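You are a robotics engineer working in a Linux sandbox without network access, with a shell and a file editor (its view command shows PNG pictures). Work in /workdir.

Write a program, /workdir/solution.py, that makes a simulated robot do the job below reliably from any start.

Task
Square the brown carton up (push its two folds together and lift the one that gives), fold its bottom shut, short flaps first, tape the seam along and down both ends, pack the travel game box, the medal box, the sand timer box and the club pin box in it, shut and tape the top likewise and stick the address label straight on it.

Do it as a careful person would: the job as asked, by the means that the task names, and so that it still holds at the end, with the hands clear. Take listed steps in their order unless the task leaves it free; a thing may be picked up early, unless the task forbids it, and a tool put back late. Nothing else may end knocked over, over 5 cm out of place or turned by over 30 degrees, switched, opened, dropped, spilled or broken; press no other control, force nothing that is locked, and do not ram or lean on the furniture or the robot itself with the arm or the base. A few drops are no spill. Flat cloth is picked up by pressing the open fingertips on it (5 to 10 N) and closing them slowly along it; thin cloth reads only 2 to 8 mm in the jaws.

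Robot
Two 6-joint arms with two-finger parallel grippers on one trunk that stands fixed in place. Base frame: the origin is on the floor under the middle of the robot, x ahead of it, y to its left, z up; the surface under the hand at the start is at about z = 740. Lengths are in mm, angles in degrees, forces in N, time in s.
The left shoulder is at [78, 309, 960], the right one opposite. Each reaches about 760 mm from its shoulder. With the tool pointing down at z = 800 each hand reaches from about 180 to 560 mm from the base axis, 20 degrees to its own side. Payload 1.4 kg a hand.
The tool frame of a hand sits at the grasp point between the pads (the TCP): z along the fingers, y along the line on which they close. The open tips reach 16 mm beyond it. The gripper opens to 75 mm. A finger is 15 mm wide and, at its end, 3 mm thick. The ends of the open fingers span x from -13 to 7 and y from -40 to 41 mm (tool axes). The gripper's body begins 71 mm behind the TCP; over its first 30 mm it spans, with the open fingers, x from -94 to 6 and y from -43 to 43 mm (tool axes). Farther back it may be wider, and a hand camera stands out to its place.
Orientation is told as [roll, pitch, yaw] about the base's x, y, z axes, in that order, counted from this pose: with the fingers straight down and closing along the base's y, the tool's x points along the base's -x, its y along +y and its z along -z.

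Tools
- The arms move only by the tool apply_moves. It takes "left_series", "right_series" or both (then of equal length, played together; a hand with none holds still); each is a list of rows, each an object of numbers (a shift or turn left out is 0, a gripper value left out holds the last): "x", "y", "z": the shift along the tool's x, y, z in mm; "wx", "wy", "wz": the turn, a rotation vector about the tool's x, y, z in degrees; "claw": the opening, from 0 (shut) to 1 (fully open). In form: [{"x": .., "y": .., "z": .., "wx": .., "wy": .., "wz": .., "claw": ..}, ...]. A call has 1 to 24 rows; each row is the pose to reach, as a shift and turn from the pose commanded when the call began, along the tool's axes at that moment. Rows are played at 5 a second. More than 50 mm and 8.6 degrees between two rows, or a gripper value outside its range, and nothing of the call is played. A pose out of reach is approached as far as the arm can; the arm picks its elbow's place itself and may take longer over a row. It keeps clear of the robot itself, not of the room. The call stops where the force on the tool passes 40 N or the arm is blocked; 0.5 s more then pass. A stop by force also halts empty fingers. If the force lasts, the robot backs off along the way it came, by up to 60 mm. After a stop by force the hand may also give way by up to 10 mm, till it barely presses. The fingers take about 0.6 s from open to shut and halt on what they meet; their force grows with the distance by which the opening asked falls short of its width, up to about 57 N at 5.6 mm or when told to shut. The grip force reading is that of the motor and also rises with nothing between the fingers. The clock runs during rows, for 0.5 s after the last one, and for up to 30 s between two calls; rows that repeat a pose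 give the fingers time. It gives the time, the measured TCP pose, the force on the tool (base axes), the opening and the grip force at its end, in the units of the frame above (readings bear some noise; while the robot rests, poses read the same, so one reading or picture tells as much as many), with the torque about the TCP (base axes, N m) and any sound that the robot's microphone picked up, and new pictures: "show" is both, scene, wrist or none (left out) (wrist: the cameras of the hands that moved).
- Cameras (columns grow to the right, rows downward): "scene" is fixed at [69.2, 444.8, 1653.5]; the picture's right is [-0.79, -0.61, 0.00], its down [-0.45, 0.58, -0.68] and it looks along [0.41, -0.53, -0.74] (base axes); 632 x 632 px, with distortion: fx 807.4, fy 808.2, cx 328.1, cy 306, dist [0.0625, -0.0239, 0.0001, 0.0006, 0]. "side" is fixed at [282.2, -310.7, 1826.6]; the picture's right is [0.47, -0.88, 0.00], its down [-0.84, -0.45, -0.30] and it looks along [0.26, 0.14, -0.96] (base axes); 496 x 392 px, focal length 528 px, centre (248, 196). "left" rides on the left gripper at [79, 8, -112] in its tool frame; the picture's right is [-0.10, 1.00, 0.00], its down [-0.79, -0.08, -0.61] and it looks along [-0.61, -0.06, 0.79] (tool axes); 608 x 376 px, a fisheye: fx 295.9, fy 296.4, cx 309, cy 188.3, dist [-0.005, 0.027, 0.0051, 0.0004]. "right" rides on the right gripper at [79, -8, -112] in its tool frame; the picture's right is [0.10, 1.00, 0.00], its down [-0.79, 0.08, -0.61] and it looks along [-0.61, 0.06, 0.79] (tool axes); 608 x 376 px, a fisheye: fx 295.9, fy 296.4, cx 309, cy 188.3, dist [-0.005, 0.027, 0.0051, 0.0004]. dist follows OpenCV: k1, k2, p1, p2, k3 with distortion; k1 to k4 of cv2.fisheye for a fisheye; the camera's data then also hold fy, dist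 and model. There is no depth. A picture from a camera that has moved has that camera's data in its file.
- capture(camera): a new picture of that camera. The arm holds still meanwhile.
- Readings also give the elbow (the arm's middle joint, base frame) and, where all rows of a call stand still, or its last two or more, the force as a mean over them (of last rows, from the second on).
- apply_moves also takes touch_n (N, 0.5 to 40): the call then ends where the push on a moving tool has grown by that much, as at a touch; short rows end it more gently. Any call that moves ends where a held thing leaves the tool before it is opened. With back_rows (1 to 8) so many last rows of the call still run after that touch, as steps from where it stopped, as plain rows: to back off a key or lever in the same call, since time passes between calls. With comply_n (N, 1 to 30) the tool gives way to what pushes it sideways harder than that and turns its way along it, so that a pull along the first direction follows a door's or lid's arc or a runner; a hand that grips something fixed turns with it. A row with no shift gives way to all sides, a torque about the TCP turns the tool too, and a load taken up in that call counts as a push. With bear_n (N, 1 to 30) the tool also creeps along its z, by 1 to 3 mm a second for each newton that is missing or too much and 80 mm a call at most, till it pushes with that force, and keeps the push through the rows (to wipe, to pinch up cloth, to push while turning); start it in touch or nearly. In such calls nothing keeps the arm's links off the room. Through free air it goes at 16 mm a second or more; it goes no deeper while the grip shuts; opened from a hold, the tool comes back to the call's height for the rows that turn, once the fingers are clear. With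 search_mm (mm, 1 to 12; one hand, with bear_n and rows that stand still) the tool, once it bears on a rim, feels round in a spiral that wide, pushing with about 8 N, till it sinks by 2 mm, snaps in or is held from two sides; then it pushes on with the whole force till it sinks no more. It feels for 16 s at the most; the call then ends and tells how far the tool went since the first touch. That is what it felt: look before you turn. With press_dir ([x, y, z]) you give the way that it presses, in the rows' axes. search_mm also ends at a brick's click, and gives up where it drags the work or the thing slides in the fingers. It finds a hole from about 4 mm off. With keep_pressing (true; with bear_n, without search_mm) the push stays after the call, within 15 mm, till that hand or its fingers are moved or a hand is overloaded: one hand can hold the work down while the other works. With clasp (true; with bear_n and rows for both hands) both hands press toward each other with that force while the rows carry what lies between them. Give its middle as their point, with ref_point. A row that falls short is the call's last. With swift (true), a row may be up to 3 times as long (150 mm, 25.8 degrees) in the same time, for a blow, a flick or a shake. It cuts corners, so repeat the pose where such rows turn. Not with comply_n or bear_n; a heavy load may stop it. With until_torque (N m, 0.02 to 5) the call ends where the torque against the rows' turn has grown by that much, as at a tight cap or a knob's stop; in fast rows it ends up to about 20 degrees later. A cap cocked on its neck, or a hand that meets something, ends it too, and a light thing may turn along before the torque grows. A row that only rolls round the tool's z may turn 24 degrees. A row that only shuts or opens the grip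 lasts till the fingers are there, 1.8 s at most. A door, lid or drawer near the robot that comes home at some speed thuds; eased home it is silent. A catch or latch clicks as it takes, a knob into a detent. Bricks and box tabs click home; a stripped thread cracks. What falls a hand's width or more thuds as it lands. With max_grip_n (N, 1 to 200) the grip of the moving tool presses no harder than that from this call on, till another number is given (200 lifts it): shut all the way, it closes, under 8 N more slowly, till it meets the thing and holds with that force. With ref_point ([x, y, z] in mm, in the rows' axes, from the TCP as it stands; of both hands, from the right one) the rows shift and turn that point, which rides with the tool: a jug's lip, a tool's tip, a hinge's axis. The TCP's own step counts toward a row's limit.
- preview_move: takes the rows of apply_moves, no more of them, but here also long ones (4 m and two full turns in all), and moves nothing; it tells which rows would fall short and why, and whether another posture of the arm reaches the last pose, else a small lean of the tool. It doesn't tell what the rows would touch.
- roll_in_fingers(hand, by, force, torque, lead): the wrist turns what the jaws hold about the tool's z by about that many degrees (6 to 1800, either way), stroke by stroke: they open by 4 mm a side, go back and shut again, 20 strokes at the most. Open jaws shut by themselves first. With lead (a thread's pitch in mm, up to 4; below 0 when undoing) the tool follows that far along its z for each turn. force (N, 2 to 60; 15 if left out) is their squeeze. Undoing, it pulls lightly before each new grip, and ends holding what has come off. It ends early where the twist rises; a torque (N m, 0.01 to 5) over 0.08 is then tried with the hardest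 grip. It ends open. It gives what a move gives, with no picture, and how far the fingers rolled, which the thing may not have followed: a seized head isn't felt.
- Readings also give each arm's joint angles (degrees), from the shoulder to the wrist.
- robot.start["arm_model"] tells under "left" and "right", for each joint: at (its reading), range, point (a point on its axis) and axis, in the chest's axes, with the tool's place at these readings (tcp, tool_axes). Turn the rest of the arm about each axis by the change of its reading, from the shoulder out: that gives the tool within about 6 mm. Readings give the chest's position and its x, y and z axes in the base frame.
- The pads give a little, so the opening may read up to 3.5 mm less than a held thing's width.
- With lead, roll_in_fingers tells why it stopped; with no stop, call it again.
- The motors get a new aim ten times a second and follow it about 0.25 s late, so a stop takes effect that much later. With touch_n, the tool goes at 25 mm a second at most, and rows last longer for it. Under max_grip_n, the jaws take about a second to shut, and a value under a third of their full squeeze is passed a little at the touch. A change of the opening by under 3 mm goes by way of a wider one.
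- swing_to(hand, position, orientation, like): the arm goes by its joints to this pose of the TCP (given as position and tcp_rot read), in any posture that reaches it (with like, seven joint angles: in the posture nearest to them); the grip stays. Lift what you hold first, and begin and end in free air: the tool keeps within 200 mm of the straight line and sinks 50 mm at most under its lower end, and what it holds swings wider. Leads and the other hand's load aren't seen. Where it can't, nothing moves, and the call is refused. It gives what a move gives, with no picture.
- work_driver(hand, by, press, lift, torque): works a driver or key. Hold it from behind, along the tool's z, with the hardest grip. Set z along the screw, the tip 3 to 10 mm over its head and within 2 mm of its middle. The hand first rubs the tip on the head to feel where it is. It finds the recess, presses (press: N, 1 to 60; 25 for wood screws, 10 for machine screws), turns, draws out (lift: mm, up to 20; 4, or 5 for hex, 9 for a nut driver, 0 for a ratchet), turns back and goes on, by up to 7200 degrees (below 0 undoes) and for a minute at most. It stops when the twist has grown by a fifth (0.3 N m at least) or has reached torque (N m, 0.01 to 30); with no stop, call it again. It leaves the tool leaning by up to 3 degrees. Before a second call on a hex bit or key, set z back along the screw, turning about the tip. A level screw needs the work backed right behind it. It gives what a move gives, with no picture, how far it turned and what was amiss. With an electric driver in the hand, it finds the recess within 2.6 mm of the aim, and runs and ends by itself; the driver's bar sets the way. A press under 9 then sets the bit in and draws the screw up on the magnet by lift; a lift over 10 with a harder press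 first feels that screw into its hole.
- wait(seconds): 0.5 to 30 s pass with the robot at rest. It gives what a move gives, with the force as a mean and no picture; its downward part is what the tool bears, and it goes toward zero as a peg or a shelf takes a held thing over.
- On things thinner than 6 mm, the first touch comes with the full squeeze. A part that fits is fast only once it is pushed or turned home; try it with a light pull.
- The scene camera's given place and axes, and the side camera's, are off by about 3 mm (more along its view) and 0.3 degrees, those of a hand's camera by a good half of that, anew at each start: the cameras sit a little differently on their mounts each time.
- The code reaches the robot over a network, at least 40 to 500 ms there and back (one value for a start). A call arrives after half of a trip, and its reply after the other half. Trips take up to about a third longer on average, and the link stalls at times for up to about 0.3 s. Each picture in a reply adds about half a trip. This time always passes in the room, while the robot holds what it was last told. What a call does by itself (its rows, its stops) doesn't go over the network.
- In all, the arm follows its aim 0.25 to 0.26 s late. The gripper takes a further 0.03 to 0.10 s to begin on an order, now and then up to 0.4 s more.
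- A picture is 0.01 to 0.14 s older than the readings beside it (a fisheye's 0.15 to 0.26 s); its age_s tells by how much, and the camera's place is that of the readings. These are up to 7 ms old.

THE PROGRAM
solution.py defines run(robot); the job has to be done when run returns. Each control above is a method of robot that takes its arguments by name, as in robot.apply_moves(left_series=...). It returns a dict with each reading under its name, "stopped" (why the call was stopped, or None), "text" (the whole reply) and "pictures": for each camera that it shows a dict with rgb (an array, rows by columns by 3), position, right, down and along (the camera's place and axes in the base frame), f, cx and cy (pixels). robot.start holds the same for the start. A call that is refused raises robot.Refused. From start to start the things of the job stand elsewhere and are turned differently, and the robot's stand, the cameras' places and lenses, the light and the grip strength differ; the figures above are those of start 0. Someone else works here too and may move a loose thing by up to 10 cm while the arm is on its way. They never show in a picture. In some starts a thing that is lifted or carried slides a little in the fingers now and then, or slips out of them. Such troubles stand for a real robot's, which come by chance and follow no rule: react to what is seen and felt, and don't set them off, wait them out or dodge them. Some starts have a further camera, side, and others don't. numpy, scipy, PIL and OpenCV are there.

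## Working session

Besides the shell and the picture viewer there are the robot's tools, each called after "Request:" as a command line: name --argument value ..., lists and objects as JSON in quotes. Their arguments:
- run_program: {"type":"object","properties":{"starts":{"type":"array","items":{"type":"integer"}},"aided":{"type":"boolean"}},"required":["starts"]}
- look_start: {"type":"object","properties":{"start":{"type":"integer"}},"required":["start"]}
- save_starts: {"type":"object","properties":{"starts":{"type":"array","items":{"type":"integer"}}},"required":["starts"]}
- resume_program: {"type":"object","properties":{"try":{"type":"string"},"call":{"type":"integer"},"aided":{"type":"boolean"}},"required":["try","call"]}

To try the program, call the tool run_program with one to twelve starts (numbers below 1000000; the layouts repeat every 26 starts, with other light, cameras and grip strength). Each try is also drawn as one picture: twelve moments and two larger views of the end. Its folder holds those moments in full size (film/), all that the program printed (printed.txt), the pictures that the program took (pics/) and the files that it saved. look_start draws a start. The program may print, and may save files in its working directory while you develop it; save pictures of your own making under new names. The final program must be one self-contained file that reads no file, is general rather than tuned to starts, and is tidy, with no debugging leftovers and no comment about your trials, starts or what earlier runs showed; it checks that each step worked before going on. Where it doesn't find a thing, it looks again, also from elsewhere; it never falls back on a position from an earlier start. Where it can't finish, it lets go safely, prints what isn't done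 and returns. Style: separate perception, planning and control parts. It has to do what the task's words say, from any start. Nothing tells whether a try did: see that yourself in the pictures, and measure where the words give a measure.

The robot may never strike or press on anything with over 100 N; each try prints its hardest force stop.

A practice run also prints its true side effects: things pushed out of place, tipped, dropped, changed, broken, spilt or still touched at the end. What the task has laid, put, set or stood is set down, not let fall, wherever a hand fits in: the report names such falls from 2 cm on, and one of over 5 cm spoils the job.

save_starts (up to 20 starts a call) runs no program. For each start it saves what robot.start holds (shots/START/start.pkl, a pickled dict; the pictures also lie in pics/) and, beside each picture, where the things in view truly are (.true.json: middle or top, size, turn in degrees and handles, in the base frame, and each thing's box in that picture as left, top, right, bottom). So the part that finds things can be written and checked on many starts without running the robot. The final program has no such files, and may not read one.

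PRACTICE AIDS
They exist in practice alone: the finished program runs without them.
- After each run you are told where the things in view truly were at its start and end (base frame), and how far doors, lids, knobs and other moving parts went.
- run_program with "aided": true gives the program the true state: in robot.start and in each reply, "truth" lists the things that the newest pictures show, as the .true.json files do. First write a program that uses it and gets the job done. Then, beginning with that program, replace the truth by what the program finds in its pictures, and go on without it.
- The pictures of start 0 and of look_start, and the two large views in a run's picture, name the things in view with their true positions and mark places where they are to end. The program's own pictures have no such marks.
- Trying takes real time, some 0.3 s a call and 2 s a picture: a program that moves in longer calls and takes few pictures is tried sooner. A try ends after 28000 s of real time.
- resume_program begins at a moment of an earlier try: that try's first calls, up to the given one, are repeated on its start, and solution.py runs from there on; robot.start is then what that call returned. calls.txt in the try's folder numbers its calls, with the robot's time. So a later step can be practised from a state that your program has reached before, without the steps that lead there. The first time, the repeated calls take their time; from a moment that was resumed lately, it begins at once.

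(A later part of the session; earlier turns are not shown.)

Request:
run_program --starts '[78,84,86,99]' --aided true

```text
start 78: the program ran to its end; ended at 1046 s after 653 calls; force stops 0; side effects: prize carton back bottom is still touched; prize carton front bottom is still touched; picture: runs/057_start78/film.png
truly, at the start (base frame, mm): brown carton middle [536.0, -223.0, 742.0], turned -92.0 degrees; travel game box middle [557.0, 184.0, 757.0], turned -33.0 degrees; brown carton inside top [491.0, -222.0, 818.0], turned -92.0 degrees; medal box middle [729.0, -43.0, 753.0], turned 168.0 degrees; sand timer box middle [401.0, 115.0, 757.0], turned 119.0 degrees; club pin box middle [562.0, 51.0, 752.0], turned 130.0 degrees; address label middle [676.0, 70.0, 815.0], turned -90.0 degrees; brown carton left bottom flap middle [452.0, -186.0, 748.0], turned to 0.0 degrees (shut 90.0, open 0.0); brown carton front bottom flap middle [447.0, -221.0, 742.0], turned to 0.0 degrees (shut 90.0, open 0.0); brown carton back bottom flap middle [442.0, -370.0, 751.0], turned to 0.0 degrees (shut 90.0, open 0.0); brown carton left wall middle [537.0, -188.0, 748.0], turned to 2.0 degrees (shut 90.0, open 0.0); brown carton right bottom flap middle [445.0, -406.0, 744.0], turned to -0.0 degrees (shut 90.0, open 0.0); brown carton back wall middle [531.0, -373.0, 751.0], turned to 178.0 degrees (shut 90.0, open 0.0); brown carton right wall middle [530.0, -408.0, 744.0], turned to 2.0 degrees (shut 90.0, open 0.0); brown carton left top flap middle [622.0, -191.0, 748.0], turned to 0.0 degrees (shut 90.0, open 0.0); brown carton front top flap middle [624.0, -226.0, 742.0], turned to 0.0 degrees (shut 90.0, open 0.0)
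truly, at the end (base frame, mm): brown carton middle [394.0, -290.0, 866.0], turned -46.0 degrees; travel game box middle [557.0, 184.0, 757.0], turned -33.0 degrees; brown carton inside top [449.0, -237.0, 911.0], turned -46.0 degrees; medal box middle [401.0, 238.0, 753.0], turned -157.0 degrees; sand timer box middle [377.0, 119.0, 757.0], turned 91.0 degrees; club pin box middle [477.0, 298.0, 752.0], turned 120.0 degrees; address label middle [676.0, 70.0, 815.0], turned -90.0 degrees; brown carton left bottom flap middle [399.0, -187.0, 911.0], turned to 93.1 degrees (shut 90.0, open 0.0); brown carton left wall middle [374.0, -158.0, 866.0], turned to 87.4 degrees (shut 90.0, open 0.0); brown carton front bottom flap middle [421.0, -263.0, 917.0], turned to 90.3 degrees (shut 90.0, open 0.0); brown carton back bottom flap middle [482.0, -215.0, 917.0], turned to 90.4 degrees (shut 90.0, open 0.0); brown carton back wall middle [509.0, -188.0, 866.0], turned to 92.6 degrees (shut 90.0, open 0.0); brown carton left top flap middle [374.0, -158.0, 781.0], turned to 0.0 degrees (shut 90.0, open 0.0); brown carton right bottom flap middle [503.0, -292.0, 909.0], turned to 96.5 degrees (shut 90.0, open 0.0); brown carton front top flap middle [394.0, -289.0, 778.0], turned to 0.4 degrees (shut 90.0, open 0.0); brown carton back top flap middle [509.0, -189.0, 778.0], turned to 0.6 degrees (shut 90.0, open 0.0)
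truly, parts that move: brown carton left bottom flap turns from 90 (shut) to 0 (open) degrees: 0 at the start, 0 to 165.8 on the way, 93.1 at the end; brown carton front bottom flap turns from 90 (shut) to 0 (open) degrees: 0 at the start, -0.8 to 90.4 on the way, 90.3 at the end; brown carton back bottom flap turns from 90 (shut) to 0 (open) degrees: 0 at the start, 0 to 90.5 on the way, 90.4 at the end; brown carton left wall turns from 90 (shut) to 0 (open) degrees: 2 at the start, 2 to 135 on the way, 87.4 at the end; brown carton right bottom flap turns from 90 (shut) to 0 (open) degrees: -0 at the start, -0.1 to 162.7 on the way, 96.5 at the end; brown carton back wall turns from 90 (shut) to 0 (open) degrees: 178 at the start, 45 to 178 on the way, 92.6 at the end; brown carton right wall turns from 90 (shut) to 0 (open) degrees: 2 at the start, 2 to 135 on the way, 87.4 at the end; brown carton left top flap turns from 90 (shut) to 0 (open) degrees: 0 at the start, 0 to 0 on the way, 0 at the end
FAILED tape the bottom

start 84: the program ran to its end; ended at 1161 s after 720 calls; force stops 0; side effects: none; picture: runs/057_start84/film.png
truly, at the start (base frame, mm): brown carton middle [459.0, -178.0, 742.0], turned -101.0 degrees; travel game box middle [531.0, 16.0, 757.0], turned -95.0 degrees; brown carton inside top [416.0, -170.0, 818.0], turned -101.0 degrees; medal box middle [450.0, 52.0, 753.0], turned -78.0 degrees; sand timer box middle [372.0, 162.0, 757.0], turned 75.0 degrees; club pin box middle [537.0, 144.0, 752.0], turned 99.0 degrees; address label middle [625.0, 115.0, 815.0], turned -74.0 degrees; brown carton left bottom flap middle [383.0, -128.0, 748.0], turned to 0.0 degrees (shut 90.0, open 0.0); brown carton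 front bottom flap middle [372.0, -162.0, 742.0], turned to 0.0 degrees (shut 90.0, open 0.0); brown carton left wall middle [466.0, -144.0, 748.0], turned to 2.0 degrees (shut 90.0, open 0.0); brown carton back bottom flap middle [344.0, -309.0, 751.0], turned to 0.0 degrees (shut 90.0, open 0.0); brown carton right bottom flap middle [341.0, -344.0, 744.0], turned to -0.0 degrees (shut 90.0, open 0.0); brown carton back wall middle [431.0, -326.0, 751.0], turned to 178.0 degrees (shut 90.0, open 0.0); brown carton left top flap middle [549.0, -160.0, 748.0], turned to 0.0 degrees (shut 90.0, open 0.0); brown carton front top flap middle [547.0, -195.0, 742.0], turned to 0.0 degrees (shut 90.0, open 0.0); brown carton right wall middle [425.0, -360.0, 744.0], turned to 2.0 degrees (shut 90.0, open 0.0)
truly, at the end (base frame, mm): brown carton middle [461.0, -171.0, 792.0], turned -48.0 degrees; travel game box middle [445.0, -194.0, 764.0], turned 132.0 degrees; brown carton inside top [404.0, -222.0, 748.0], turned -48.0 degrees; medal box middle [404.0, -217.0, 772.0], turned 133.0 degrees; sand timer box middle [379.0, -250.0, 764.0], turned -46.0 degrees; club pin box middle [537.0, 144.0, 752.0], turned 99.0 degrees; address label middle [625.0, 115.0, 815.0], turned -74.0 degrees; brown carton back top flap middle [351.0, -278.0, 881.0], turned to -0.0 degrees (shut 90.0, open 0.0); brown carton left top flap middle [331.0, -142.0, 877.0], turned to 0.3 degrees (shut 90.0, open 0.0); brown carton front top flap middle [461.0, -171.0, 881.0], turned to 0.4 degrees (shut 90.0, open 0.0); brown carton left wall middle [331.0, -142.0, 792.0], turned to 87.5 degrees (shut 90.0, open 0.0); brown carton back wall middle [351.0, -278.0, 792.0], turned to 92.5 degrees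 (shut 90.0, open 0.0); brown carton right top flap middle [481.0, -307.0, 877.0], turned to 0.0 degrees (shut 90.0, open 0.0); brown carton left bottom flap middle [358.0, -169.0, 746.0], turned to 89.8 degrees (shut 90.0, open 0.0); brown carton front bottom flap middle [433.0, -196.0, 742.0], turned to 90.1 degrees (shut 90.0, open 0.0); brown carton back bottom flap middle [380.0, -253.0, 742.0], turned to 90.1 degrees (shut 90.0, open 0.0)
truly, parts that move: brown carton left bottom flap turns from 90 (shut) to 0 (open) degrees: 0 at the start, 0 to 163.3 on the way, 89.8 at the end; brown carton front bottom flap turns from 90 (shut) to 0 (open) degrees: 0 at the start, 0 to 90.5 on the way, 90.1 at the end; brown carton left wall turns from 90 (shut) to 0 (open) degrees: 2 at the start, 2 to 135 on the way, 87.5 at the end; brown carton back bottom flap turns from 90 (shut) to 0 (open) degrees: 0 at the start, -4.5 to 90.6 on the way, 90.1 at the end; brown carton right bottom flap turns from 90 (shut) to 0 (open) degrees: -0 at the start, -0 to 162.9 on the way, 89.8 at the end; brown carton back wall turns from 90 (shut) to 0 (open) degrees: 178 at the start, 45 to 178 on the way, 92.5 at the end; brown carton left top flap turns from 90 (shut) to 0 (open) degrees: 0 at the start, 0 to 0.4 on the way, 0.3 at the end; brown carton front top flap turns from 90 (shut) to 0 (open) degrees: 0 at the start, -1 to 2 on the way, 0.4 at the end
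FAILED pack the sand timer box

start 86: the program ran to its end; ended at 1346 s after 923 calls; force stops 0; side effects: none; picture: runs/057_start86/film.png
truly, at the start (base frame, mm): brown carton middle [396.0, -76.0, 742.0], turned -50.0 degrees; travel game box middle [483.0, 118.0, 757.0], turned 23.0 degrees; brown carton inside top [362.0, -105.0, 818.0], turned -50.0 degrees; medal box middle [525.0, 246.0, 753.0], turned 132.0 degrees; sand timer box middle [353.0, 319.0, 757.0], turned 139.0 degrees; club pin box middle [285.0, 226.0, 752.0], turned 174.0 degrees; address label middle [610.0, 114.0, 815.0], turned -92.0 degrees; brown carton left bottom flap middle [308.0, -104.0, 748.0], turned to 0.0 degrees (shut 90.0, open 0.0); brown carton front bottom flap middle [328.0, -133.0, 742.0], turned to 0.0 degrees (shut 90.0, open 0.0); brown carton left wall middle [373.0, -49.0, 748.0], turned to 2.0 degrees (shut 90.0, open 0.0); brown carton left top flap middle [438.0, 6.0, 748.0], turned to 0.0 degrees (shut 90.0, open 0.0); brown carton front top flap middle [464.0, -19.0, 742.0], turned to 0.0 degrees (shut 90.0, open 0.0); brown carton back bottom flap middle [424.0, -248.0, 751.0], turned to 0.0 degrees (shut 90.0, open 0.0); brown carton back wall middle [492.0, -191.0, 751.0], turned to 178.0 degrees (shut 90.0, open 0.0); brown carton right bottom flap middle [450.0, -272.0, 744.0], turned to -0.0 degrees (shut 90.0, open 0.0); brown carton back top flap middle [560.0, -134.0, 751.0], turned to 0.0 degrees (shut 90.0, open 0.0)
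truly, at the end (base frame, mm): brown carton middle [460.0, -153.0, 792.0], turned -46.0 degrees; travel game box middle [429.0, -190.0, 764.0], turned -46.0 degrees; brown carton inside top [404.0, -207.0, 748.0], turned -46.0 degrees; medal box middle [433.0, -177.0, 794.0], turned -41.0 degrees; address label middle [378.0, -241.0, 845.0], turned -137.0 degrees; brown carton back top flap middle [381.0, -238.0, 843.0], turned to 90.2 degrees (shut 90.0, open 0.0); brown carton back wall middle [354.0, -265.0, 792.0], turned to 92.6 degrees (shut 90.0, open 0.0); brown carton left top flap middle [357.0, -155.0, 836.0], turned to 95.1 degrees (shut 90.0, open 0.0); brown carton right top flap middle [457.0, -263.0, 835.0], turned to 96.6 degrees (shut 90.0, open 0.0); brown carton front top flap middle [432.0, -180.0, 843.0], turned to 90.4 degrees (shut 90.0, open 0.0); brown carton left wall middle [329.0, -129.0, 792.0], turned to 87.4 degrees (shut 90.0, open 0.0); brown carton back bottom flap middle [381.0, -238.0, 742.0], turned to 90.0 degrees (shut 90.0, open 0.0); brown carton right wall middle [484.0, -289.0, 792.0], turned to 87.4 degrees (shut 90.0, open 0.0); brown carton front bottom flap middle [432.0, -180.0, 742.0], turned to 90.0 degrees (shut 90.0, open 0.0); red tape gun middle [506.0, -483.0, 769.0], turned 48.0 degrees
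truly, parts that move: brown carton left bottom flap turns from 90 (shut) to 0 (open) degrees: 0 at the start, 0 to 163.1 on the way, 89.7 at the end; brown carton front bottom flap turns from 90 (shut) to 0 (open) degrees: 0 at the start, -1 to 90.5 on the way, 90 at the end; brown carton left wall turns from 90 (shut) to 0 (open) degrees: 2 at the start, 2 to 135 on the way, 87.4 at the end; brown carton left top flap turns from 90 (shut) to 0 (open) degrees: 0 at the start, 0 to 161.3 on the way, 95.1 at the end; brown carton front top flap turns from 90 (shut) to 0 (open) degrees: 0 at the start, -0.4 to 90.5 on the way, 90.4 at the end; brown carton back bottom flap turns from 90 (shut) to 0 (open) degrees: 0 at the start, -1.5 to 90.5 on the way, 90 at the end; brown carton back wall turns from 90 (shut) to 0 (open) degrees: 178 at the start, 45 to 178 on the way, 92.6 at the end; brown carton right bottom flap turns from 90 (shut) to 0 (open) degrees: -0 at the start, -0 to 162.5 on the way, 89.7 at the end
all done 923 1346.4

start 99: the program ran to its end; ended at 139 s after 73 calls; force stops 0; side effects: none; picture: runs/057_start99/film.png
truly, at the start (base frame, mm): brown carton middle [413.0, -236.0, 742.0], turned -83.0 degrees; travel game box middle [451.0, 80.0, 757.0], turned -75.0 degrees; brown carton inside top [369.0, -241.0, 818.0], turned -83.0 degrees; medal box middle [383.0, -56.0, 753.0], turned -71.0 degrees; sand timer box middle [330.0, 70.0, 757.0], turned -37.0 degrees; club pin box middle [302.0, -48.0, 752.0], turned -82.0 degrees; address label middle [565.0, -61.0, 815.0], turned -112.0 degrees; brown carton front bottom flap middle [325.0, -247.0, 742.0], turned to 0.0 degrees (shut 90.0, open 0.0); brown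 carton left bottom flap middle [325.0, -211.0, 748.0], turned to 0.0 degrees (shut 90.0, open 0.0); brown carton back bottom flap middle [342.0, -395.0, 751.0], turned to 0.0 degrees (shut 90.0, open 0.0); brown carton left wall middle [409.0, -202.0, 748.0], turned to 2.0 degrees (shut 90.0, open 0.0); brown carton right bottom flap middle [350.0, -430.0, 744.0], turned to -0.0 degrees (shut 90.0, open 0.0); brown carton back wall middle [430.0, -385.0, 751.0], turned to 178.0 degrees (shut 90.0, open 0.0); brown carton right wall middle [434.0, -420.0, 744.0], turned to 2.0 degrees (shut 90.0, open 0.0); brown carton left top flap middle [494.0, -192.0, 748.0], turned to 0.0 degrees (shut 90.0, open 0.0); brown carton front top flap middle [501.0, -226.0, 742.0], turned to 0.0 degrees (shut 90.0, open 0.0)
truly, at the end (base frame, mm): brown carton middle [413.0, -236.0, 742.0], turned -83.0 degrees; travel game box middle [451.0, 80.0, 757.0], turned -75.0 degrees; brown carton inside top [369.0, -241.0, 818.0], turned -83.0 degrees; medal box middle [383.0, -56.0, 753.0], turned -71.0 degrees; sand timer box middle [330.0, 70.0, 757.0], turned -37.0 degrees; club pin box middle [302.0, -48.0, 752.0], turned -82.0 degrees; address label middle [565.0, -61.0, 815.0], turned -112.0 degrees; brown carton left wall middle [409.0, -202.0, 748.0], turned to 2.0 degrees (shut 90.0, open 0.0); brown carton back bottom flap middle [342.0, -395.0, 751.0], turned to 0.0 degrees (shut 90.0, open 0.0); brown carton left top flap middle [494.0, -192.0, 748.0], turned to 0.0 degrees (shut 90.0, open 0.0); brown carton right bottom flap middle [350.0, -430.0, 744.0], turned to -0.0 degrees (shut 90.0, open 0.0); brown carton left bottom flap middle [325.0, -211.0, 748.0], turned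 to 0.0 degrees (shut 90.0, open 0.0); brown carton front top flap middle [501.0, -226.0, 742.0], turned to 0.0 degrees (shut 90.0, open 0.0); brown carton front bottom flap middle [325.0, -247.0, 742.0], turned to 0.0 degrees (shut 90.0, open 0.0); brown carton back wall middle [430.0, -385.0, 751.0], turned to 178.0 degrees (shut 90.0, open 0.0); brown carton right wall middle [434.0, -420.0, 744.0], turned to 2.0 degrees (shut 90.0, open 0.0)
truly, parts that move: brown carton front bottom flap turns from 90 (shut) to 0 (open) degrees: 0 at the start, 0 to 0 on the way, 0 at the end; brown carton left bottom flap turns from 90 (shut) to 0 (open) degrees: 0 at the start, 0 to 0 on the way, 0 at the end; brown carton back bottom flap turns from 90 (shut) to 0 (open) degrees: 0 at the start, 0 to 0 on the way, 0 at the end; brown carton left wall turns from 90 (shut) to 0 (open) degrees: 2 at the start, 2 to 2 on the way, 2 at the end; brown carton right bottom flap turns from 90 (shut) to 0 (open) degrees: -0 at the start, -0 to -0 on the way, -0 at the end; brown carton back wall turns from 90 (shut) to 0 (open) degrees: 178 at the start, 178 to 178 on the way, 178 at the end; brown carton right wall turns from 90 (shut) to 0 (open) degrees: 2 at the start, 2 to 2 on the way, 2 at the end; brown carton left top flap turns from 90 (shut) to 0 (open) degrees: 0 at the start, 0 to 0 on the way, 0 at the end
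FAILED square the carton up
```

```bash
cd /workdir; for s in 78 84 86 99; do echo "--- $s"; grep -E "^\[[0-9]+\] (==|TROUBLE|FAILED)" runs/057_start$s/log.txt | cut -c1-230; done
```

```text
--- 78
[0] == 0 find the things t=0
[26] == 1 square the carton up t=47
[68] TROUBLE square:2518 > lay_out:2459 > clear:2434 > shift:2418 > carry:2414 > pick:2351 > approach:2345 the club pin box has moved
[126] TROUBLE square:2568 the carton does not stay square
[183] TROUBLE square:2555 the carton does not open
[229] TROUBLE square:2555 the carton does not open
[268] == 2 stand it bottom up t=511
[290] == 3 fold the short flaps of the bottom t=543
[384] == 4 fold the long flaps of the bottom t=672
[446] == 5 tape the bottom t=761
[528] TROUBLE tape:2725 the tape does not hold the lid from end to end
[562] TROUBLE tape:2717 the long flaps do not go down
[588] TROUBLE tape:2717 the long flaps do not go down
[627] TROUBLE tape:2717 the long flaps do not go down
[653] TROUBLE tape:2717 the long flaps do not go down
[653] FAILED attempt:2902 AssertionError()
--- 84
[0] == 0 find the things t=0
[26] == 1 square the carton up t=52
[60] TROUBLE square:2518 > lay_out:2459 > clear:2434 > shift:2418 > carry:2415 > put:2398 > place_hands:2335 > _spy_travel:2978 > travel:2157 > play:2077 > send:2100 stopped in row 3 (left hand): the held thing left the tool; the 
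[129] == 2 stand it bottom up t=259
[151] == 3 fold the short flaps of the bottom t=292
[237] == 4 fold the long flaps of the bottom t=432
[288] TROUBLE <lambda>:2919 > fold:2631 a flap does not stay folded
[326] == 5 tape the bottom t=580
[412] == 6 put the tape gun down t=719
[422] == 7 turn it over t=739
[478] == 8 pack the travel game box t=815
[544] == 9 pack the medal box t=920
[555] TROUBLE <lambda>:2924 > pack:2804 > shift:2418 > carry:2415 > put:2398 > place_hands:2335 > _spy_travel:2978 > travel:2157 > play:2077 > send:2100 stopped in row 1 (left hand): the held thing left the tool; the commanded pos
[623] == 10 pack the sand timer box t=1036
[669] TROUBLE <lambda>:2924 > pack:2807 > observe:2275 the sand timer box is not where it was
[684] TROUBLE <lambda>:2924 > pack:2797 > packing:1819 > free_places:1723 > room_to_boxes:148 > _amin:47 zero-size array to reduction operation minimum which has no identity
[693] TROUBLE <lambda>:2924 > pack:2797 > packing:1819 > free_places:1723 > room_to_boxes:148 > _amin:47 zero-size array to reduction operation minimum which has no identity
[702] TROUBLE <lambda>:2924 > pack:2797 > packing:1819 > free_places:1723 > room_to_boxes:148 > _amin:47 zero-size array to reduction operation minimum which has no identity
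[711] TROUBLE <lambda>:2924 > pack:2797 > packing:1819 > free_places:1723 > room_to_boxes:148 > _amin:47 zero-size array to reduction operation minimum which has no identity
[720] FAILED attempt:2905 > <lambda>:2924 > pack:2797 > packing:1819 > free_places:1723 > room_to_boxes:148 > _amin:47 ValueError('zero-size array to reduction operation minimum which has no identity')
--- 86
[0] == 0 find the things t=0
[26] == 1 square the carton up t=48
[87] == 2 stand it bottom up t=187
[107] == 3 fold the short flaps of the bottom t=214
[193] == 4 fold the long flaps of the bottom t=341
[252] == 5 tape the bottom t=426
[338] == 6 put the tape gun down t=539
[347] == 7 turn it over t=559
[404] == 8 pack the travel game box t=632
[467] == 9 pack the medal box t=721
[517] == 10 pack the sand timer box t=782
[567] == 11 pack the club pin box t=844
[618] == 12 fold the short flaps of the top t=904
[711] == 13 fold the long flaps of the top t=1038
[754] == 14 tape the top t=1096
[767] TROUBLE tape:2712 > servo:2129 > move:2119 > play:2077 > send:2100 stopped in row 2 (left hand): the arm was blocked (hand on something outside); the commanded pose is now the measured one
[791] TROUBLE tape:2712 > servo:2129 > move:2119 > play:2077 > send:2100 stopped in row 2 (left hand): the arm was blocked (hand on something outside); the commanded pose is now the measured one
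[869] == 15 put the tape gun down t=1248
[881] == 16 put the tape gun back t=1270
[881] == 17 take the label t=1270
[893] == 18 lay the label on the lid t=1287
[906] == 19 press the label on t=1307
[921] == 20 take the hands clear t=1338
--- 99
[0] == 0 find the things t=0
[26] == 1 square the carton up t=52
[26] TROUBLE square:2518 > lay_out:2457 > squaring_place:1962 there is no room to square the carton
[36] TROUBLE square:2518 > lay_out:2457 > squaring_place:1962 there is no room to square the carton
[46] TROUBLE square:2518 > lay_out:2457 > squaring_place:1962 there is no room to square the carton
[55] TROUBLE square:2518 > lay_out:2457 > squaring_place:1962 there is no room to square the carton
[64] TROUBLE square:2518 > lay_out:2457 > squaring_place:1962 there is no room to square the carton
[73] FAILED attempt:2905 > square:2518 > lay_out:2457 > squaring_place:1962 Trouble('there is no room to square the carton')
```

```bash
cd /workdir; cat f.sh; W=210 ./f.sh 057 78 26 268 "locate|travel"
```

```text
#!/bin/bash
# f.sh run start from to [extra -v pattern]
sed 's/array//g; s/np.float64//g; s/  */ /g; s/\[ /[/g; s/the commanded pose is now.*//' runs/$1_start$2/log.txt | awk -F'[][]' -v a=$3 -v b=$4 '$2>=a && $2<=b' | grep -Ev "done, cpu${5:+|$5}" | cut -c1-${W:-175}
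[26] carton (([531.4, -299.9, 746.1]), -92.1)
[26] tape gun (([560. , -586.8, 769. ]), 9.6)
[26] address label (([673.7, 66.5, 814.5]), -0.1)
[26] medal box (([726.5, -46.2, 753. ]), 167.3)
[26] sand timer box (([402.9, 113.7, 757. ]), 118.6)
[26] club pin box (([562. , 47.2, 752. ]), 130.0)
[26] edge 340.0 walls [870, 845, 845, 850, 830, 830, 830, 830, 835, 835, 840] [0.7 0.3 -2.9 -0.1 0.1 0. 0.4 -0.4 0.2 -0.3 1.7 1.3] [0.7 -0.5 -2.2 0. 0.1 0.1 -0.5 0.3 -0. 0.2 -1.1 1.6]
[26] == 1 square the carton up t=47
[26] place (([435., -220.]), -50) (([435., -175.]), -95) (([532.3, -298.2]), -92) (([532.3, -298.2]), -92)
[29] truth ['[729.0, -43.0, 753.0] 168.0']
[29] learnt [730.4 -40. 753. ] 167.9 0.94 []
[31] pick miss [-2.2 -1.6 -2.8]
[32] width 51.7 50.0
[37] held as meant: 0.45
[37] held: turn 0 shift -12.0,24.0 support 0.64
[37] truth ['[403.0, 236.0, 792.0] -157.0'] seen (([400.9, 241.8, 799. ]), ([-0., -0., 0., 1.]), ([0., 0., 0.]))
[41] put miss [3.3 -2.4 -8.6]
[46] truth ['[401.0, 238.0, 753.0] -157.0']
[46] learnt [404.8 242.6 753. ] -157.6 0.74 []
[50] truth ['[401.0, 115.0, 757.0] 119.0']
[50] learnt [401.2 116.3 757. ] 118.5 0.99 []
[54] pick miss [0.8 -0.3 -2.7]
[55] width 32.9 34.0
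[58] held as meant: 1.00
[58] truth ['[379.0, 119.0, 800.0] 91.0'] seen (([379.4, 119.8, 801.1]), ([0.5, -0.2, -0.4, 1. ]), ([-0.4, 0.1, -0.2]))
[60] put miss [2.8 -0.3 -0.1]
[65] truth ['[377.0, 119.0, 757.0] 91.0']
[65] learnt [377.1 120.5 757. ] 90.4 0.96 []
[68] truth ['[526.0, 117.0, 752.0] 132.0']
[68] learnt [532. 105.9 752. ] 134.8 0.81 []
[68] TROUBLE square:2518 > lay_out:2459 > clear:2434 > shift:2418 > carry:2414 > pick:2351 > approach:2345 the club pin box has moved
[77] truth [533.5 -298. 746.5] -92.0 fbf0 ftf0 kbf0 kw178 lbf0 ltf0 lw2 rbf0 rw2
[77] learnt [531.7 -298. 746.1] -92.0 0.92 [3]
[77] place (([435., -220.]), -50) (([435., -175.]), -95) (([531.7, -298. ]), -92) (([531.7, -298. ]), -92)
[80] truth ['[526.0, 117.0, 752.0] 132.0']
[80] learnt [523.8 121.3 752. ] 131.6 1.00 []
[84] pick miss [-0.5 -0. -1.5]
[85] width 38.8 40.0
[88] held as meant: 1.00
[88] truth ['[480.0, 296.0, 797.0] 120.0'] seen (([479.1, 299.4, 796.1]), ([0.8, -0. , -0.6, 1. ]), ([-0.1, 0.8, 0.2]))
[92] put miss [4.3 -0.4 1.3]
[97] truth ['[477.0, 298.0, 752.0] 120.0']
[97] learnt [476.8 299.5 752. ] 120.0 1.00 []
[103] truth [533.5 -298. 746.5] -92.0 fbf0 ftf0 kbf0 ktf0 kw178 lbf0 ltf0 lw2 rbf0 rtf0 rw2
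[103] learnt [527.8 -298.4 746.1] -92.9 0.93 []
[105] rise [(-2.7), (-3.2)] {'right': ((25.0), (-1.0)), 'left': ((20.0), (-1.0))}
[114] square 0 (([29.8, 56.4, -15. ]), ([-0.4, 1.4, 0.5])) (([22.8, -70.9, 22.9]), ([-0.1, 0. , -0.1]))
[115] backed (([-0.3, 4.9, -7.5]), ([0.4, 0.2, -4.5])) (([10.7, -8.5, 22.7]), ([0.1, -0.1, -0.4]))
[117] over [6.4 -5.5 15.1] [0.2 0.1 -0.2]
[126] truth [535.5 -238.5 746.5] -96.0 fbf0 ftf0 kbf0 ktf0 kw178 lbf0 ltf0 lw2 rbf0 rw2
[126] learnt [531.2 -240. 756.5] -96.2 0.59 [1]
[126] TROUBLE square:2568 the carton does not stay square
[135] truth [[528.0, -313.0, 751.0]] None fbf0 ftf0 kbf0 ktf0 kw178 lbf0 ltf0 lw2 rbf0 rw2
[135] learnt [531.5 -238.6 756.5] -96.0 0.65 [-1]
[135] place (([435., -220.]), -50) (([435., -175.]), -95) (([511.5, -258.6]), -94) (([511.5, -258.6]), -94)
[141] truth [535.5 -238.5 746.5] -96.0 fbf0 kbf0 ktf0 kw178 lbf0 ltf0 lw2 rbf0 rtf0 rw2
[141] learnt [535.3 -236.8 756.5] -97.0 0.80 []
[148] truth [516. -256.5 746.5] -95.0 fbf0 kbf0 ktf0 kw178 lbf0 ltf0 lw2 rbf0 rtf0 rw2
[148] learnt [514.7 -256.9 756.5] -95.7 0.86 []
[148] place (([435., -220.]), -50) (([435., -175.]), -95) (([514.7, -256.9]), -96) (([514.7, -256.9]), -96)
[153] truth [516. -256.5 746.5] -95.0 fbf0 kbf0 ktf0 kw178 lbf0 ltf0 lw2 rbf0 rtf0 rw2
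[153] learnt [509.2 -255.4 756.5] -95.8 0.68 []
[155] rise [(-0.0), (-0.8)] {'right': ((20.0), (-1.0)), 'left': ((15.0), (-1.0))}
[164] square 0 (([3.8, 3.3, -1.1]), ([-0.8, -10.3, -3.7])) (([2.7, 13.9, 8.6]), ([1.6, 13. , -2.9]))
[173] square -2 (([5.9, 11.3, -1.4]), ([-1.2, -9.4, -2.4])) (([10.4, 24.4, 22.4]), ([1.5, 12.7, -1.8]))
[182] square 1.5 (([5.5, 11.2, -2. ]), ([-1. , -11. , -3.2])) (([5.4, 23.1, 20.2]), ([1.3, 13.5, -1.7]))
[183] TROUBLE square:2555 the carton does not open
[192] truth [514. -261.5 746.5] -96.0 fbf0 ftf0 kbf0 kw178 lbf0 ltf0 lw2 rbf0 rtf0 rw2
[192] learnt [509.1 -259.7 756.5] -95.5 0.61 [0]
[192] place (([435., -220.]), -50) (([435., -175.]), -95) (([509.1, -259.7]), -96) (([509.1, -259.7]), -96)
[197] truth [514. -261.5 746.5] -96.0 fbf0 kbf0 ktf0 kw178 lbf0 ltf0 lw2 rbf0 rw2
[197] learnt [503.7 -257.7 756.5] -97.6 0.65 []
[202] rise [(-0.3), (-0.1)] {'right': ((15.0), (-1.0)), 'left': ((15.0), (-1.0))}
[210] square 0 (([2.6, 3. , -1.9]), ([-1.3, -10.2, -3.6])) (([8.2, 11.8, 8.2]), ([1.8, 13. , -1.3]))
[219] square -2 (([2.9, 4.4, -2.4]), ([-1.7, -10.7, -3.2])) (([5.1, 16. , 15.8]), ([1.8, 12.6, -1.8]))
[228] square 1.5 (([3.2, 5. , -2.4]), ([-1.5, -12. , -3.1])) (([6.7, 13.6, 14. ]), ([1.7, 13.9, -1.5]))
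[229] TROUBLE square:2555 the carton does not open
[238] truth [514. -257. 746.5] -98.0 fbf0 ftf0 kbf0 kw178 lbf0 ltf0 lw2 rbf0 rtf0 rw2
[238] learnt [507.6 -258.9 756.5] -98.4 0.57 [3]
[238] place (([435., -220.]), -50) (([435., -175.]), -95) (([507.6, -258.9]), -98) (([507.6, -258.9]), -98)
[243] truth [514. -257. 746.5] -98.0 fbf0 ftf0 kbf0 kw178 lbf0 ltf0 lw2 rbf0 rtf0 rw2
[243] learnt [507.9 -262.5 756.5] -98.5 0.59 []
[246] rise [(-0.1), (0.3)] {'right': ((20.0), (-1.0)), 'left': ((20.0), (-1.0))}
[255] square 0 (([1.1, 1.7, -1.7]), ([-0.8, -11.2, -4.5])) (([0.7, -5.2, 1.7]), ([1.4, 10. , -3.6]))
[256] backed (([-2.2, -2.4, -0.4]), ([0.1, -0.9, -3.6])) (([0.6, 3. , -3.8]), ([0.6, 1.1, -5.8]))
[258] over [-0.6 5.1 -13.4] [1.2 1.2 -6.6]
[268] truth [522.5 -197.5 818.5] -99.0 kbf0 ktf0 kw88 lbf0 ltf0 lw92 rbf0 rtf0 rw92
[268] learnt [519.4 -195.1 818.5] -99.5 0.90 [92]
[268] == 2 stand it bottom up t=511
```

View /workdir/runs/057_start86/film.png

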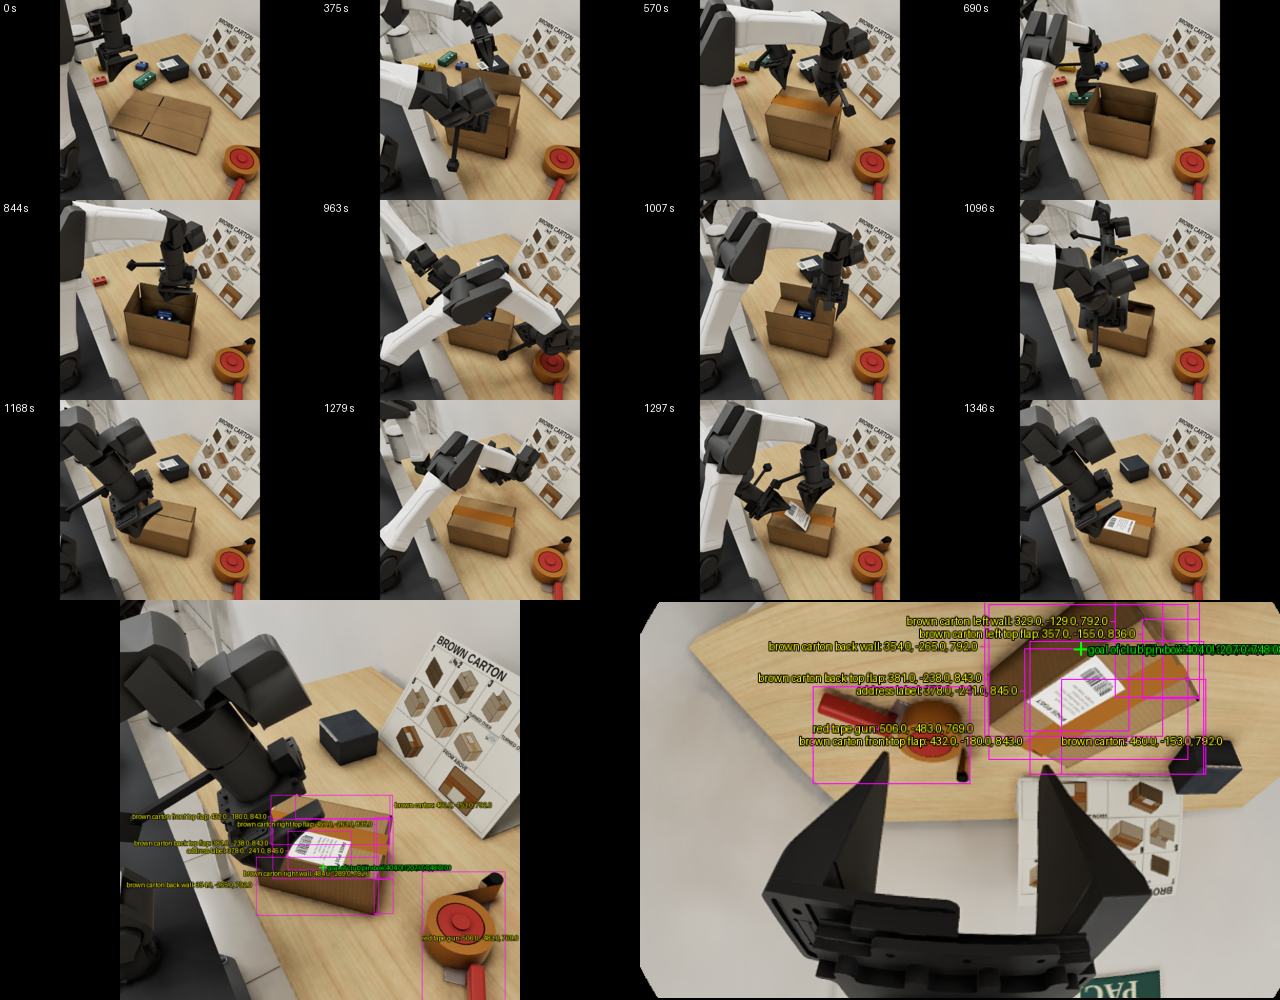

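```bash
cd /workdir; sed -n 110,200p p/b_things.py; W=200 ./f.sh 057 78 446 653 "travel" | grep -v "heard: rip'" | head -120
```

```text
    def spread(self, loose=()):
        springy = [key for key, angle in self.angles.items() if 10 < angle != 90]
        return super().spread([*springy, *loose])

    def resting(self):
        """The carton level on the table, with its middle where it is."""
        depth = max(np.abs(box.T[2, :3]) @ box.half - box.T[2, 3] for box in self.parts())
        return self.changed(T=on_table(*self.centre[:2], TABLE + depth, self.yaw))

    def at(self, x, y, yaw):
        return self.changed(T=on_table(x, y, self.centre[2], yaw))

    def skewed(self, skew):
        """The lying carton at another skew, with its lowest wall where it is."""
        slide = WIDTH / 2 * (cos(skew) - cos(self.angles["skew"]))
        return self.nudged({"x": slide}).bent({"skew": skew}).resting()

    def sheared(self, skew):
        """The standing carton at another skew, with its short walls facing as before."""
        return self.at(*self.centre[:2], self.yaw + self.angles["skew"] - skew).bent({"skew": skew})

    def rolled(self):
        """The carton after a quarter turn about its length, with its near side going up."""
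        if self.lying:
            flaps = {(wall, -end): self.angles[wall, end] for wall in WALLS for end in (UPPER, LOWER)}
            return self.changed(lying=False).bent(flaps).resting()
        opposite = {"near": "far", "far": "near", "left": "left", "right": "right"}
        flaps = {(opposite[wall], end): self.angles[wall, end] for wall in WALLS for end in (UPPER, LOWER)}
        return self.changed(lying=True).bent({**flaps, "skew": 180 - self.angles["skew"]}).resting()

    def folded(self, walls, angle, end=UPPER):
        return self.bent({(wall, end): angle for wall in walls})

    def flap_point(self, wall, angle, radius):
        """A point on the outside of an upper flap at this angle, the way out along the flap, and the way into it."""
        T = self.T @ self.folded([wall], angle).panels()[wall, UPPER].T
        return apply(T, [0, radius - FLAP / 2, -BOARD / 2]), T[:3, 1], T[:3, 2]

    @property
    def flat(self):
        return self.lying and self.angles["skew"] < 10

    @property
    def top(self):
        """The height of the lying carton, or of the standing one when it is shut."""
        return self.centre[2] + WIDTH / 2 * sin(self.angles["skew"]) + BOARD if self.lying else self.lid

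    @property
    def lid(self):
        """The height of the standing carton when it is shut."""
        return self.centre[2] + HALF_WALL["near"] + BOARD


class Item(Thing):
    """One of the boxes to pack; x runs along its longer level side."""

    SIZES = {"travel game box": (115, 52, 34), "medal box": (56, 50, 26), "sand timer box": (85, 34, 34),
             "club pin box": (60, 40, 24)}

    def __init__(self, name, T, size=None):
        super().__init__(T)
        self.name, self.size = name, vec(*(size or self.SIZES[name]))

    def parts(self):
        return [Box(pose(), self.size / 2)]


def lid_point(carton, along, across, up=0.0):
    offset = np.multiply.outer(along, carton.T[:3, 0]) + np.multiply.outer(across, carton.T[:3, 1])
    return vec(*carton.centre[:2], carton.lid + up) + offset


class Gun(Thing):
    """The tape gun. It lies on its side with x toward the roller and the tape's way out on its -y side."""

    ROLLER, ROLLER_RADIUS = vec(141, -50, 0), 12.5
    HEIGHT, HANDLE_WIDTH, HANDLE_HEIGHT, WEIGHT, MASS_CENTRE = 29.0, 22.0, 32.0, 4.2, vec(20, 0, 0)
    ROLL, HANDLE = vec(37, 7, 0), vec(-86, -17, 0)
    BALLS = np.vstack([rod((-140, -17, 0), (-20, -17, 0), 20, 20), rod((60, -30, 0), (115, -35, 0), 28, 20),
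                       [[*(vec(37, 7, 0) + 30 * level(a)), 29] for a in range(0, 360, 45)],
                       rod((141, -50, -18), (141, -50, 18), 12.5, 18)])

    DOWNS = -Z, level(111), level(263), Z                       # where down can be: lying, on either edge, overturned

    @classmethod
    def fallen(cls, down, x, y, yaw):
        """The gun at rest with this way of its own downward, and its roll over a place."""
        gun = cls(on_table(x, y, 0, yaw) @ pose(R=axes(-down, x=X).T) @ pose(-cls.ROLL))
        return gun.changed(T=shifted(gun.T, (TABLE + gun.rise - gun.centre[2]) * Z), rest=pose(R=axes(-down, x=X).T))

    @property
[446] locate 1.3 [434.3 -222.2 865.5] -47.3 support 0.84/270 tint 0.95 {'skew': 88, 'near': 50, 'right': 100, 'far': 52, 'left': 93}
[446] truth [436.5 -222. 866. ] -47.0 fbf52 ftf2 kbf52 kw93 lbf93 ltf0 lw87 rbf97 rw87
[446] learnt [434.6 -222.2 865.5] -47.3 0.83 [52, 50]
[446] == 5 tape the bottom t=761
[449] locate 1.3 [555.3 -594.3 769. ] 7.4 support 0.72/62 tint 0.87 {}
[449] truth []
[449] learnt [559.2 -591.9 769. ] 8.1 0.70 []
[453] pick miss [-0.9 0.4 -1.9]
[454] width 21.9 22.0
[457] held as meant: 0.91
[457] truth [] seen (([528.5, -520. , 813.5]), ([0.2, -0.2, -1.4, 1. ]), ([-0.3, 0.9, 0. ]))
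[460] put miss [-0.9 -2.9 0. ]
[465] locate 1.3 [532.5 -521.5 769. ] 40.2 support 0.72/52 tint 0.82 {}
[465] truth []
[465] learnt [533. -520. 769.] 41.0 0.77 []
[471] locate 1.3 [434.8 -221.1 865.5] -47.2 support 0.86/251 tint 0.95 {'skew': 88, 'near': 50, 'right': 99, 'far': 51, 'left': 94}
[471] truth [436.5 -222. 866. ] -47.0 fbf52 ftf2 kbf52 kw93 lbf93 ltf0 lw87 rbf97 rw87
[471] learnt [434.8 -220.8 865.5] -47.1 0.84 []
[479] hold [2.6 -2.4 3.9] [1.1 -0.7 -11.4]
[482] locate 1.3 [433.7 -219.6 865.5] -47.2 support 0.92/181 tint 1.00 {'skew': 88, 'near': 92, 'far': 89}
[482] locate 1.3 [433.3 -220.4 865.5] -47.5 support 0.94/226 tint 1.00 {'skew': 88, 'near': 88, 'right': 96, 'far': 98, 'left': 96}
[482] truth [436. -221.5 867. ] -47.0 fbf90 ftf2 kbf90 ktf1 kw93 lbf93 ltf0 lw87 rbf97
[485] locate 1.3 [531.2 -517.7 769. ] 43.5 support 0.84/84 tint 0.88 {}
[485] truth []
[488] pick miss [1.6 0.4 -3. ]
[489] width 21.9 22.0
[491] held as meant: 0.81
[491] truth [] seen (([530.9, -516.4, 818.6]), ([-0.5, -0.7, -0.5, 1. ]), ([-0.8, -0.4, 0.6]))
[491] aside [-0. -0.9 -0.5] -20.0 0 ('left', 6, 26, 14)
[494] held as meant: 0.96
[494] truth [] seen (([579.3, -380.1, 1001.2]), ([-0.9, -0.4, 0. , 1. ]), ([-0.1, 1. , 0.9]))
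[497] tape (-126, -55, 0, (4.9, 0)) [-0.6 0.6 -0.3] [-3.5 3.4 -0.4] [1.7 -1.7 3.6]
[498] tape (-126, -30, 0, (4.9, 1)) [0.5 0.4 -3.5] [-3.1 3.6 0.5] [2.2 -2.3 4. ]
[499] tape (-124, 24, 0, (0, 1)) [-5.1 1.6 -2.8] [-0.3 -0. 0.5] [2. -2. 3.8]
[500] held as meant: 0.91
[500] truth [] seen (([554.6, -350.5, 1087.6]), ([-0.2, -0. , -0.3, 1. ]), ([-0.1, 0.1, 0.5]))
[501] TEXT ['heard: snap, rip']
[501] tape (-95, 12.5, 0, (1, -6)) [22. -9.3 8.2] [-0.3 -0.1 -3.9] [1.8 -1.7 4. ]
[502] tape (-60, 12.5, 0, (1, -6)) [3.1 -2.8 8.2] [-0.3 0.2 -5.1] [1.8 -1.7 4. ]
[503] tape (-20, 12.5, 0, (1, -6)) [2.1 -0.9 8.5] [-0.4 0.2 -5.1] [1.8 -1.7 4. ]
[504] tape (20, 12.5, 0, (1, -6)) [1.7 -0.9 7.5] [-0.3 0.2 -5.2] [1.8 -1.7 4. ]
[507] tape (60, 12.5, 0, (1, -6)) [2.6 -1. 7.4] [0. 0.5 -6.4] [0.8 1.7 3.2]
[510] tape (80, 12.5, 0, (1, -6)) [-1.2 1.5 7.4] [-0.5 0. -4.9] [1. 0.6 6.7]
[511] tape (100, 12.5, 0, (1, -6)) [7.9 -1.8 8.9] [-0.1 -0.1 -4.7] [1. 0.6 6.7]
[512] tape (101, 18, 0) [-14. -0.7 -0.6] [0. -0.6 0.3] [1. 0.6 6.7]
[513] held as meant: 1.00
[513] truth [] seen (([413.6, -183.9, 1078.3]), ([-0.1, 0. , -0. , 1. ]), ([0.1, 0. , 0.1]))
[515] tape (104, 18, 52) [-8.3 6.8 4.6] [-0.3 0.3 0.8] [1.3 0.7 6.8]
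[516] held as meant: 0.89
[516] truth [] seen (([318.2, -90.8, 1059.1]), ([-0.3, -0. , -0.2, 1. ]), ([-0.1, -0. , 0.2]))
[517] tape (132, -15, 52) [-2.7 0.5 2. ] [1.1 0.1 -0. ] [1.3 0.7 6.8]
[518] tape (126, -15, 52, (-4.9, 0)) [-3.7 19.4 -7. ] [5. -2.3 -0.4] [1.1 0.6 7. ]
[519] tape (126, -30, 52, (-4.9, -1)) [-8. 15.4 -1.6] [5.6 -2.4 -1.7] [0.9 0.8 6.9]
[520] tape (126, -45, 52, (-4.9, -1)) [-8. 14.9 2.6] [6.4 -1.9 -1.2] [0.9 0.8 6.9]
[521] tape (126, -62, 52, (-4.9, -1)) [-10.5 12.6 4. ] [4.6 -1.9 -0.4] [0.9 0.8 6.9]
[522] tape (126.0, -62, 45, (-4.9, 0)) [-14.4 10.2 -0.1] [3.7 -2.8 -0.9] [1.1 0.8 6.7]
[523] TEXT ['heard: snap']
[523] tape (126.0, -62, 40, (-4.9, 0)) [-14.8 10.2 -0.5] [3.4 -2.8 -1.2] [0.9 0.8 6.9]
[528] locate 1.3 [434.5 -222.4 865.5] -46.8 support 0.96/132 tint 0.97 {'skew': 88}
[528] truth [437. -222.5 866. ] -46.0 fbf90 kbf90 ktf0 kw93 lbf93 ltf0 lw87 rbf97
[528] learnt [434.7 -222.6 865.5] -46.7 0.96 []
[528] TROUBLE tape:2725 the tape does not hold the lid from end to end
[534] held as meant: 0.66
[534] held: turn 0 shift 0.0,0.0 support 0.65
[534] truth [] seen (([530.6, -517. , 811.3]), ([-0.4, -0.6, 0.4, 1. ]), ([-0.1, 0.4, 0.2]))
[537] put miss [-0.3 -0.4 -7.6]
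[546] locate 1.3 [434. -222.7 865.5] -47.1 support 0.82/260 tint 0.97 {'skew': 88, 'near': 88, 'right': 90, 'far': 87, 'left': 90}
[546] truth [437. -222.5 866. ] -46.0 fbf90 ftf2 kbf90 kw93 lbf93 lw87 rbf97 rtf0 rw87
[546] learnt [434. -222.8 865.5] -47.1 0.83 [87, 88, 90, 87, 89]
[551] locate 1.3 [435. -223.1 865.5] -46.7 support 0.85/195 tint 1.00 {'skew': 88, 'near': 91, 'right': 90, 'far': 90, 'left': 89}
[551] truth [437. -222.5 866. ] -46.0 fbf90 ftf2 kbf90 kw93 lbf93 ltf0 lw87 rbf97 rw87
[551] learnt [435. -223.2 865.5] -46.8 0.81 []
[559] hold [2.4 -0.5 4.4] [2.9 -2.7 -13.6]
[562] locate 1.3 [440.9 -231.7 865.5] -46.6 support 0.77/183 tint 0.90 {'skew': 88, 'near': 69, 'far': 97}
[562] locate 1.3 [440.9 -231.9 865.5] -46.6 support 0.80/168 tint 0.92 {'skew': 88, 'near': 95, 'right': 91, 'far': 97, 'left': 90}
[562] truth [444. -232.5 866. ] -46.0 fbf90 ftf2 kbf90 ktf0 kw93 lbf93 ltf0 lw87 rbf97
[562] TROUBLE tape:2717 the long flaps do not go down
[571] locate 1.3 [441.9 -233.4 865.5] -45.8 support 0.81/262 tint 0.99 {'skew': 88, 'near': 71, 'right': 90, 'far': 96, 'left': 87}
[571] truth [444. -233.5 866. ] -45.0 fbf90 ftf2 kbf90 kw93 lbf93 ltf0 lw87 rbf97 rw87
[571] learnt [442.1 -233.5 865.5] -45.8 0.80 [88, 72, 90, 96, 85]
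[576] locate 1.3 [441.7 -233.2 865.5] -46.2 support 0.74/193 tint 0.99 {'skew': 88, 'near': 68, 'right': 90, 'far': 96, 'left': 80}
[576] truth [444. -233.5 866. ] -45.0 fbf90 ftf2 kbf90 kw93 lbf93 ltf0 lw87 rbf97 rw87
[576] learnt [441.7 -233.2 865.5] -46.2 0.70 []
[585] hold [2.5 0.4 3.6] [1.8 -1.3 -12. ]
[588] locate 1.3 [448.2 -242.6 865.5] -45.2 support 0.78/189 tint 0.91 {'skew': 88, 'near': 69, 'far': 96}
[588] locate 1.3 [448.1 -242.6 865.5] -45.1 support 0.71/160 tint 0.91 {'skew': 88, 'near': 64, 'right': 90, 'far': 96, 'left': 74}
[588] truth [451. -243.5 866. ] -44.0 fbf90 ftf2 kbf90 ktf0 kw93 lbf93 ltf0 lw87 rbf97
[588] TROUBLE tape:2717 the long flaps do not go down
[597] locate 1.3 [449.3 -244.5 865.5] -44.7 support 0.70/229 tint 0.98 {'skew': 88, 'near': 49, 'right': 87, 'far': 94, 'left': 83}
[597] locate 1.15 [449.5 -244.4 865.5] -44.7 support 0.75/243 tint 0.97 {'skew': 88, 'near': 71, 'right': 89, 'far': 96, 'left': 85}
[597] locate 1.15 [449.3 -244.5 865.5] -44.7 support 0.70/231 tint 0.98 {'skew': 88, 'near': 49, 'right': 88, 'far': 94, 'left': 83}
[597] locate 1.15 [450.8 -245.8 865.5] -44.7 support 0.64/186 tint 0.98 {'skew': 90, 'near': 49, 'right': 85, 'far': 96, 'left': 85}
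[597] locate 1.0 [449.3 -244.5 865.5] -44.7 support 0.72/236 tint 0.98 {'skew': 88, 'near': 49, 'right': 88, 'far': 94, 'left': 90}
[597] truth [451.5 -244. 866. ] -44.0 fbf90 ftf2 kbf90 kw93 lbf93 ltf0 lw87 rbf97 rw87
[597] learnt [449.6 -244.1 865.5] -44.7 0.68 [88, 48, 88, 94, 82]
[602] locate 1.3 [449. -243.6 865.5] -44.7 support 0.59/145 tint 0.96 {'skew': 87, 'near': 44, 'right': 86, 'far': 89, 'left': 81}
[602] locate 1.0 [449. -243.6 865.5] -44.7 support 0.59/145 tint 0.96 {'skew': 87, 'near': 44, 'right': 86, 'far': 89, 'left': 81}
[602] truth [451.5 -244. 866. ] -44.0 fbf90 kbf90 kw93 lbf93 ltf0 lw87 rbf97 rtf0 rw87
[602] learnt [449. -243.6 865.5] -44.7 0.60 []
[610] locate 1.3 [437.3 -222.4 865.5] -48.6 support 0.64/169 tint 0.96 {'skew': 87, 'near': 44, 'right': 83, 'far': 88, 'left': 81}
[610] locate 1.3 [438.5 -224.8 865.5] -48.4 support 0.60/146 tint 0.97 {'skew': 88, 'near': 44, 'right': 81, 'far': 91, 'left': 81}
[610] locate 1.3 [437.2 -222.8 865.5] -48.5 support 0.63/163 tint 0.97 {'skew': 88, 'near': 44, 'right': 83, 'far': 89, 'left': 81}
[610] locate 1.0 [437.3 -222.5 865.5] -48.6 support 0.63/164 tint 0.97 {'skew': 87, 'near': 44, 'right': 82, 'far': 88, 'left': 80}
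[610] locate 1.0 [437.3 -222.5 865.5] -48.6 support 0.64/170 tint 0.97 {'skew': 87, 'near': 44, 'right': 83, 'far': 88, 'left': 81}
[610] locate 1.0 [437.3 -222.5 865.5] -48.6 support 0.64/169 tint 0.97 {'skew': 87, 'near': 44, 'right': 83, 'far': 88, 'left': 81}
[610] truth [439.5 -223. 866. ] -48.0 fbf90 kbf90 kw93 lbf93 ltf0 lw87 rbf97 rtf0 rw87
[610] learnt [438.2 -220.5 865.5] -48.4 0.61 []
[615] locate 1.3 [437.8 -223.6 865.5] -48.8 support 0.62/145 tint 0.96 {'skew': 89, 'near': 46, 'right': 84, 'far': 90, 'left': 81}
[615] locate 1.0 [438. -223.9 865.5] -48.7 support 0.60/138 tint 0.96 {'skew': 89, 'near': 41, 'right': 84, 'far': 90, 'left': 82}
[615] truth [439.5 -223. 866. ] -48.0 fbf90 ftf0 kbf90 kw93 lbf93 ltf0 lw87 rbf97 rw87
[615] learnt [438.5 -223.8 865.5] -48.8 0.62 []
[624] hold [3.7 -2.8 3.9] [3.3 -3.3 -13.9]
[627] locate 1.3 [442.6 -231. 865.5] -48.4 support 0.71/165 tint 0.89 {'skew': 88, 'near': 61, 'far': 92}
[627] locate 1.3 [442.8 -231.4 865.5] -48.4 support 0.67/150 tint 0.88 {'skew': 88, 'near': 45, 'right': 81, 'far': 99, 'left': 83}
[627] locate 1.0 [442.6 -231. 865.5] -48.4 support 0.71/164 tint 0.89 {'skew': 87, 'near': 61, 'far': 92}
[627] locate 1.0 [530. -183.4 865.5] -57.4 support 0.34/-0 tint 0.78 {'skew': 87, 'near': 48, 'right': 86, 'far': 59, 'left': 82}
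[627] truth [446.5 -231.5 866. ] -47.0 fbf90 ftf0 kbf90 ktf1 kw93 lbf93 ltf0 lw87 rbf97
[627] TROUBLE tape:2717 the long flaps do not go down
[636] locate 1.3 [444.7 -232.4 865.5] -47.6 support 0.72/240 tint 0.99 {'skew': 88, 'near': 70, 'right': 91, 'far': 50, 'left': 87}
[636] locate 1.15 [444.7 -232.3 865.5] -47.6 support 0.72/242 tint 0.99 {'skew': 88, 'near': 70, 'right': 91, 'far': 50, 'left': 87}
```

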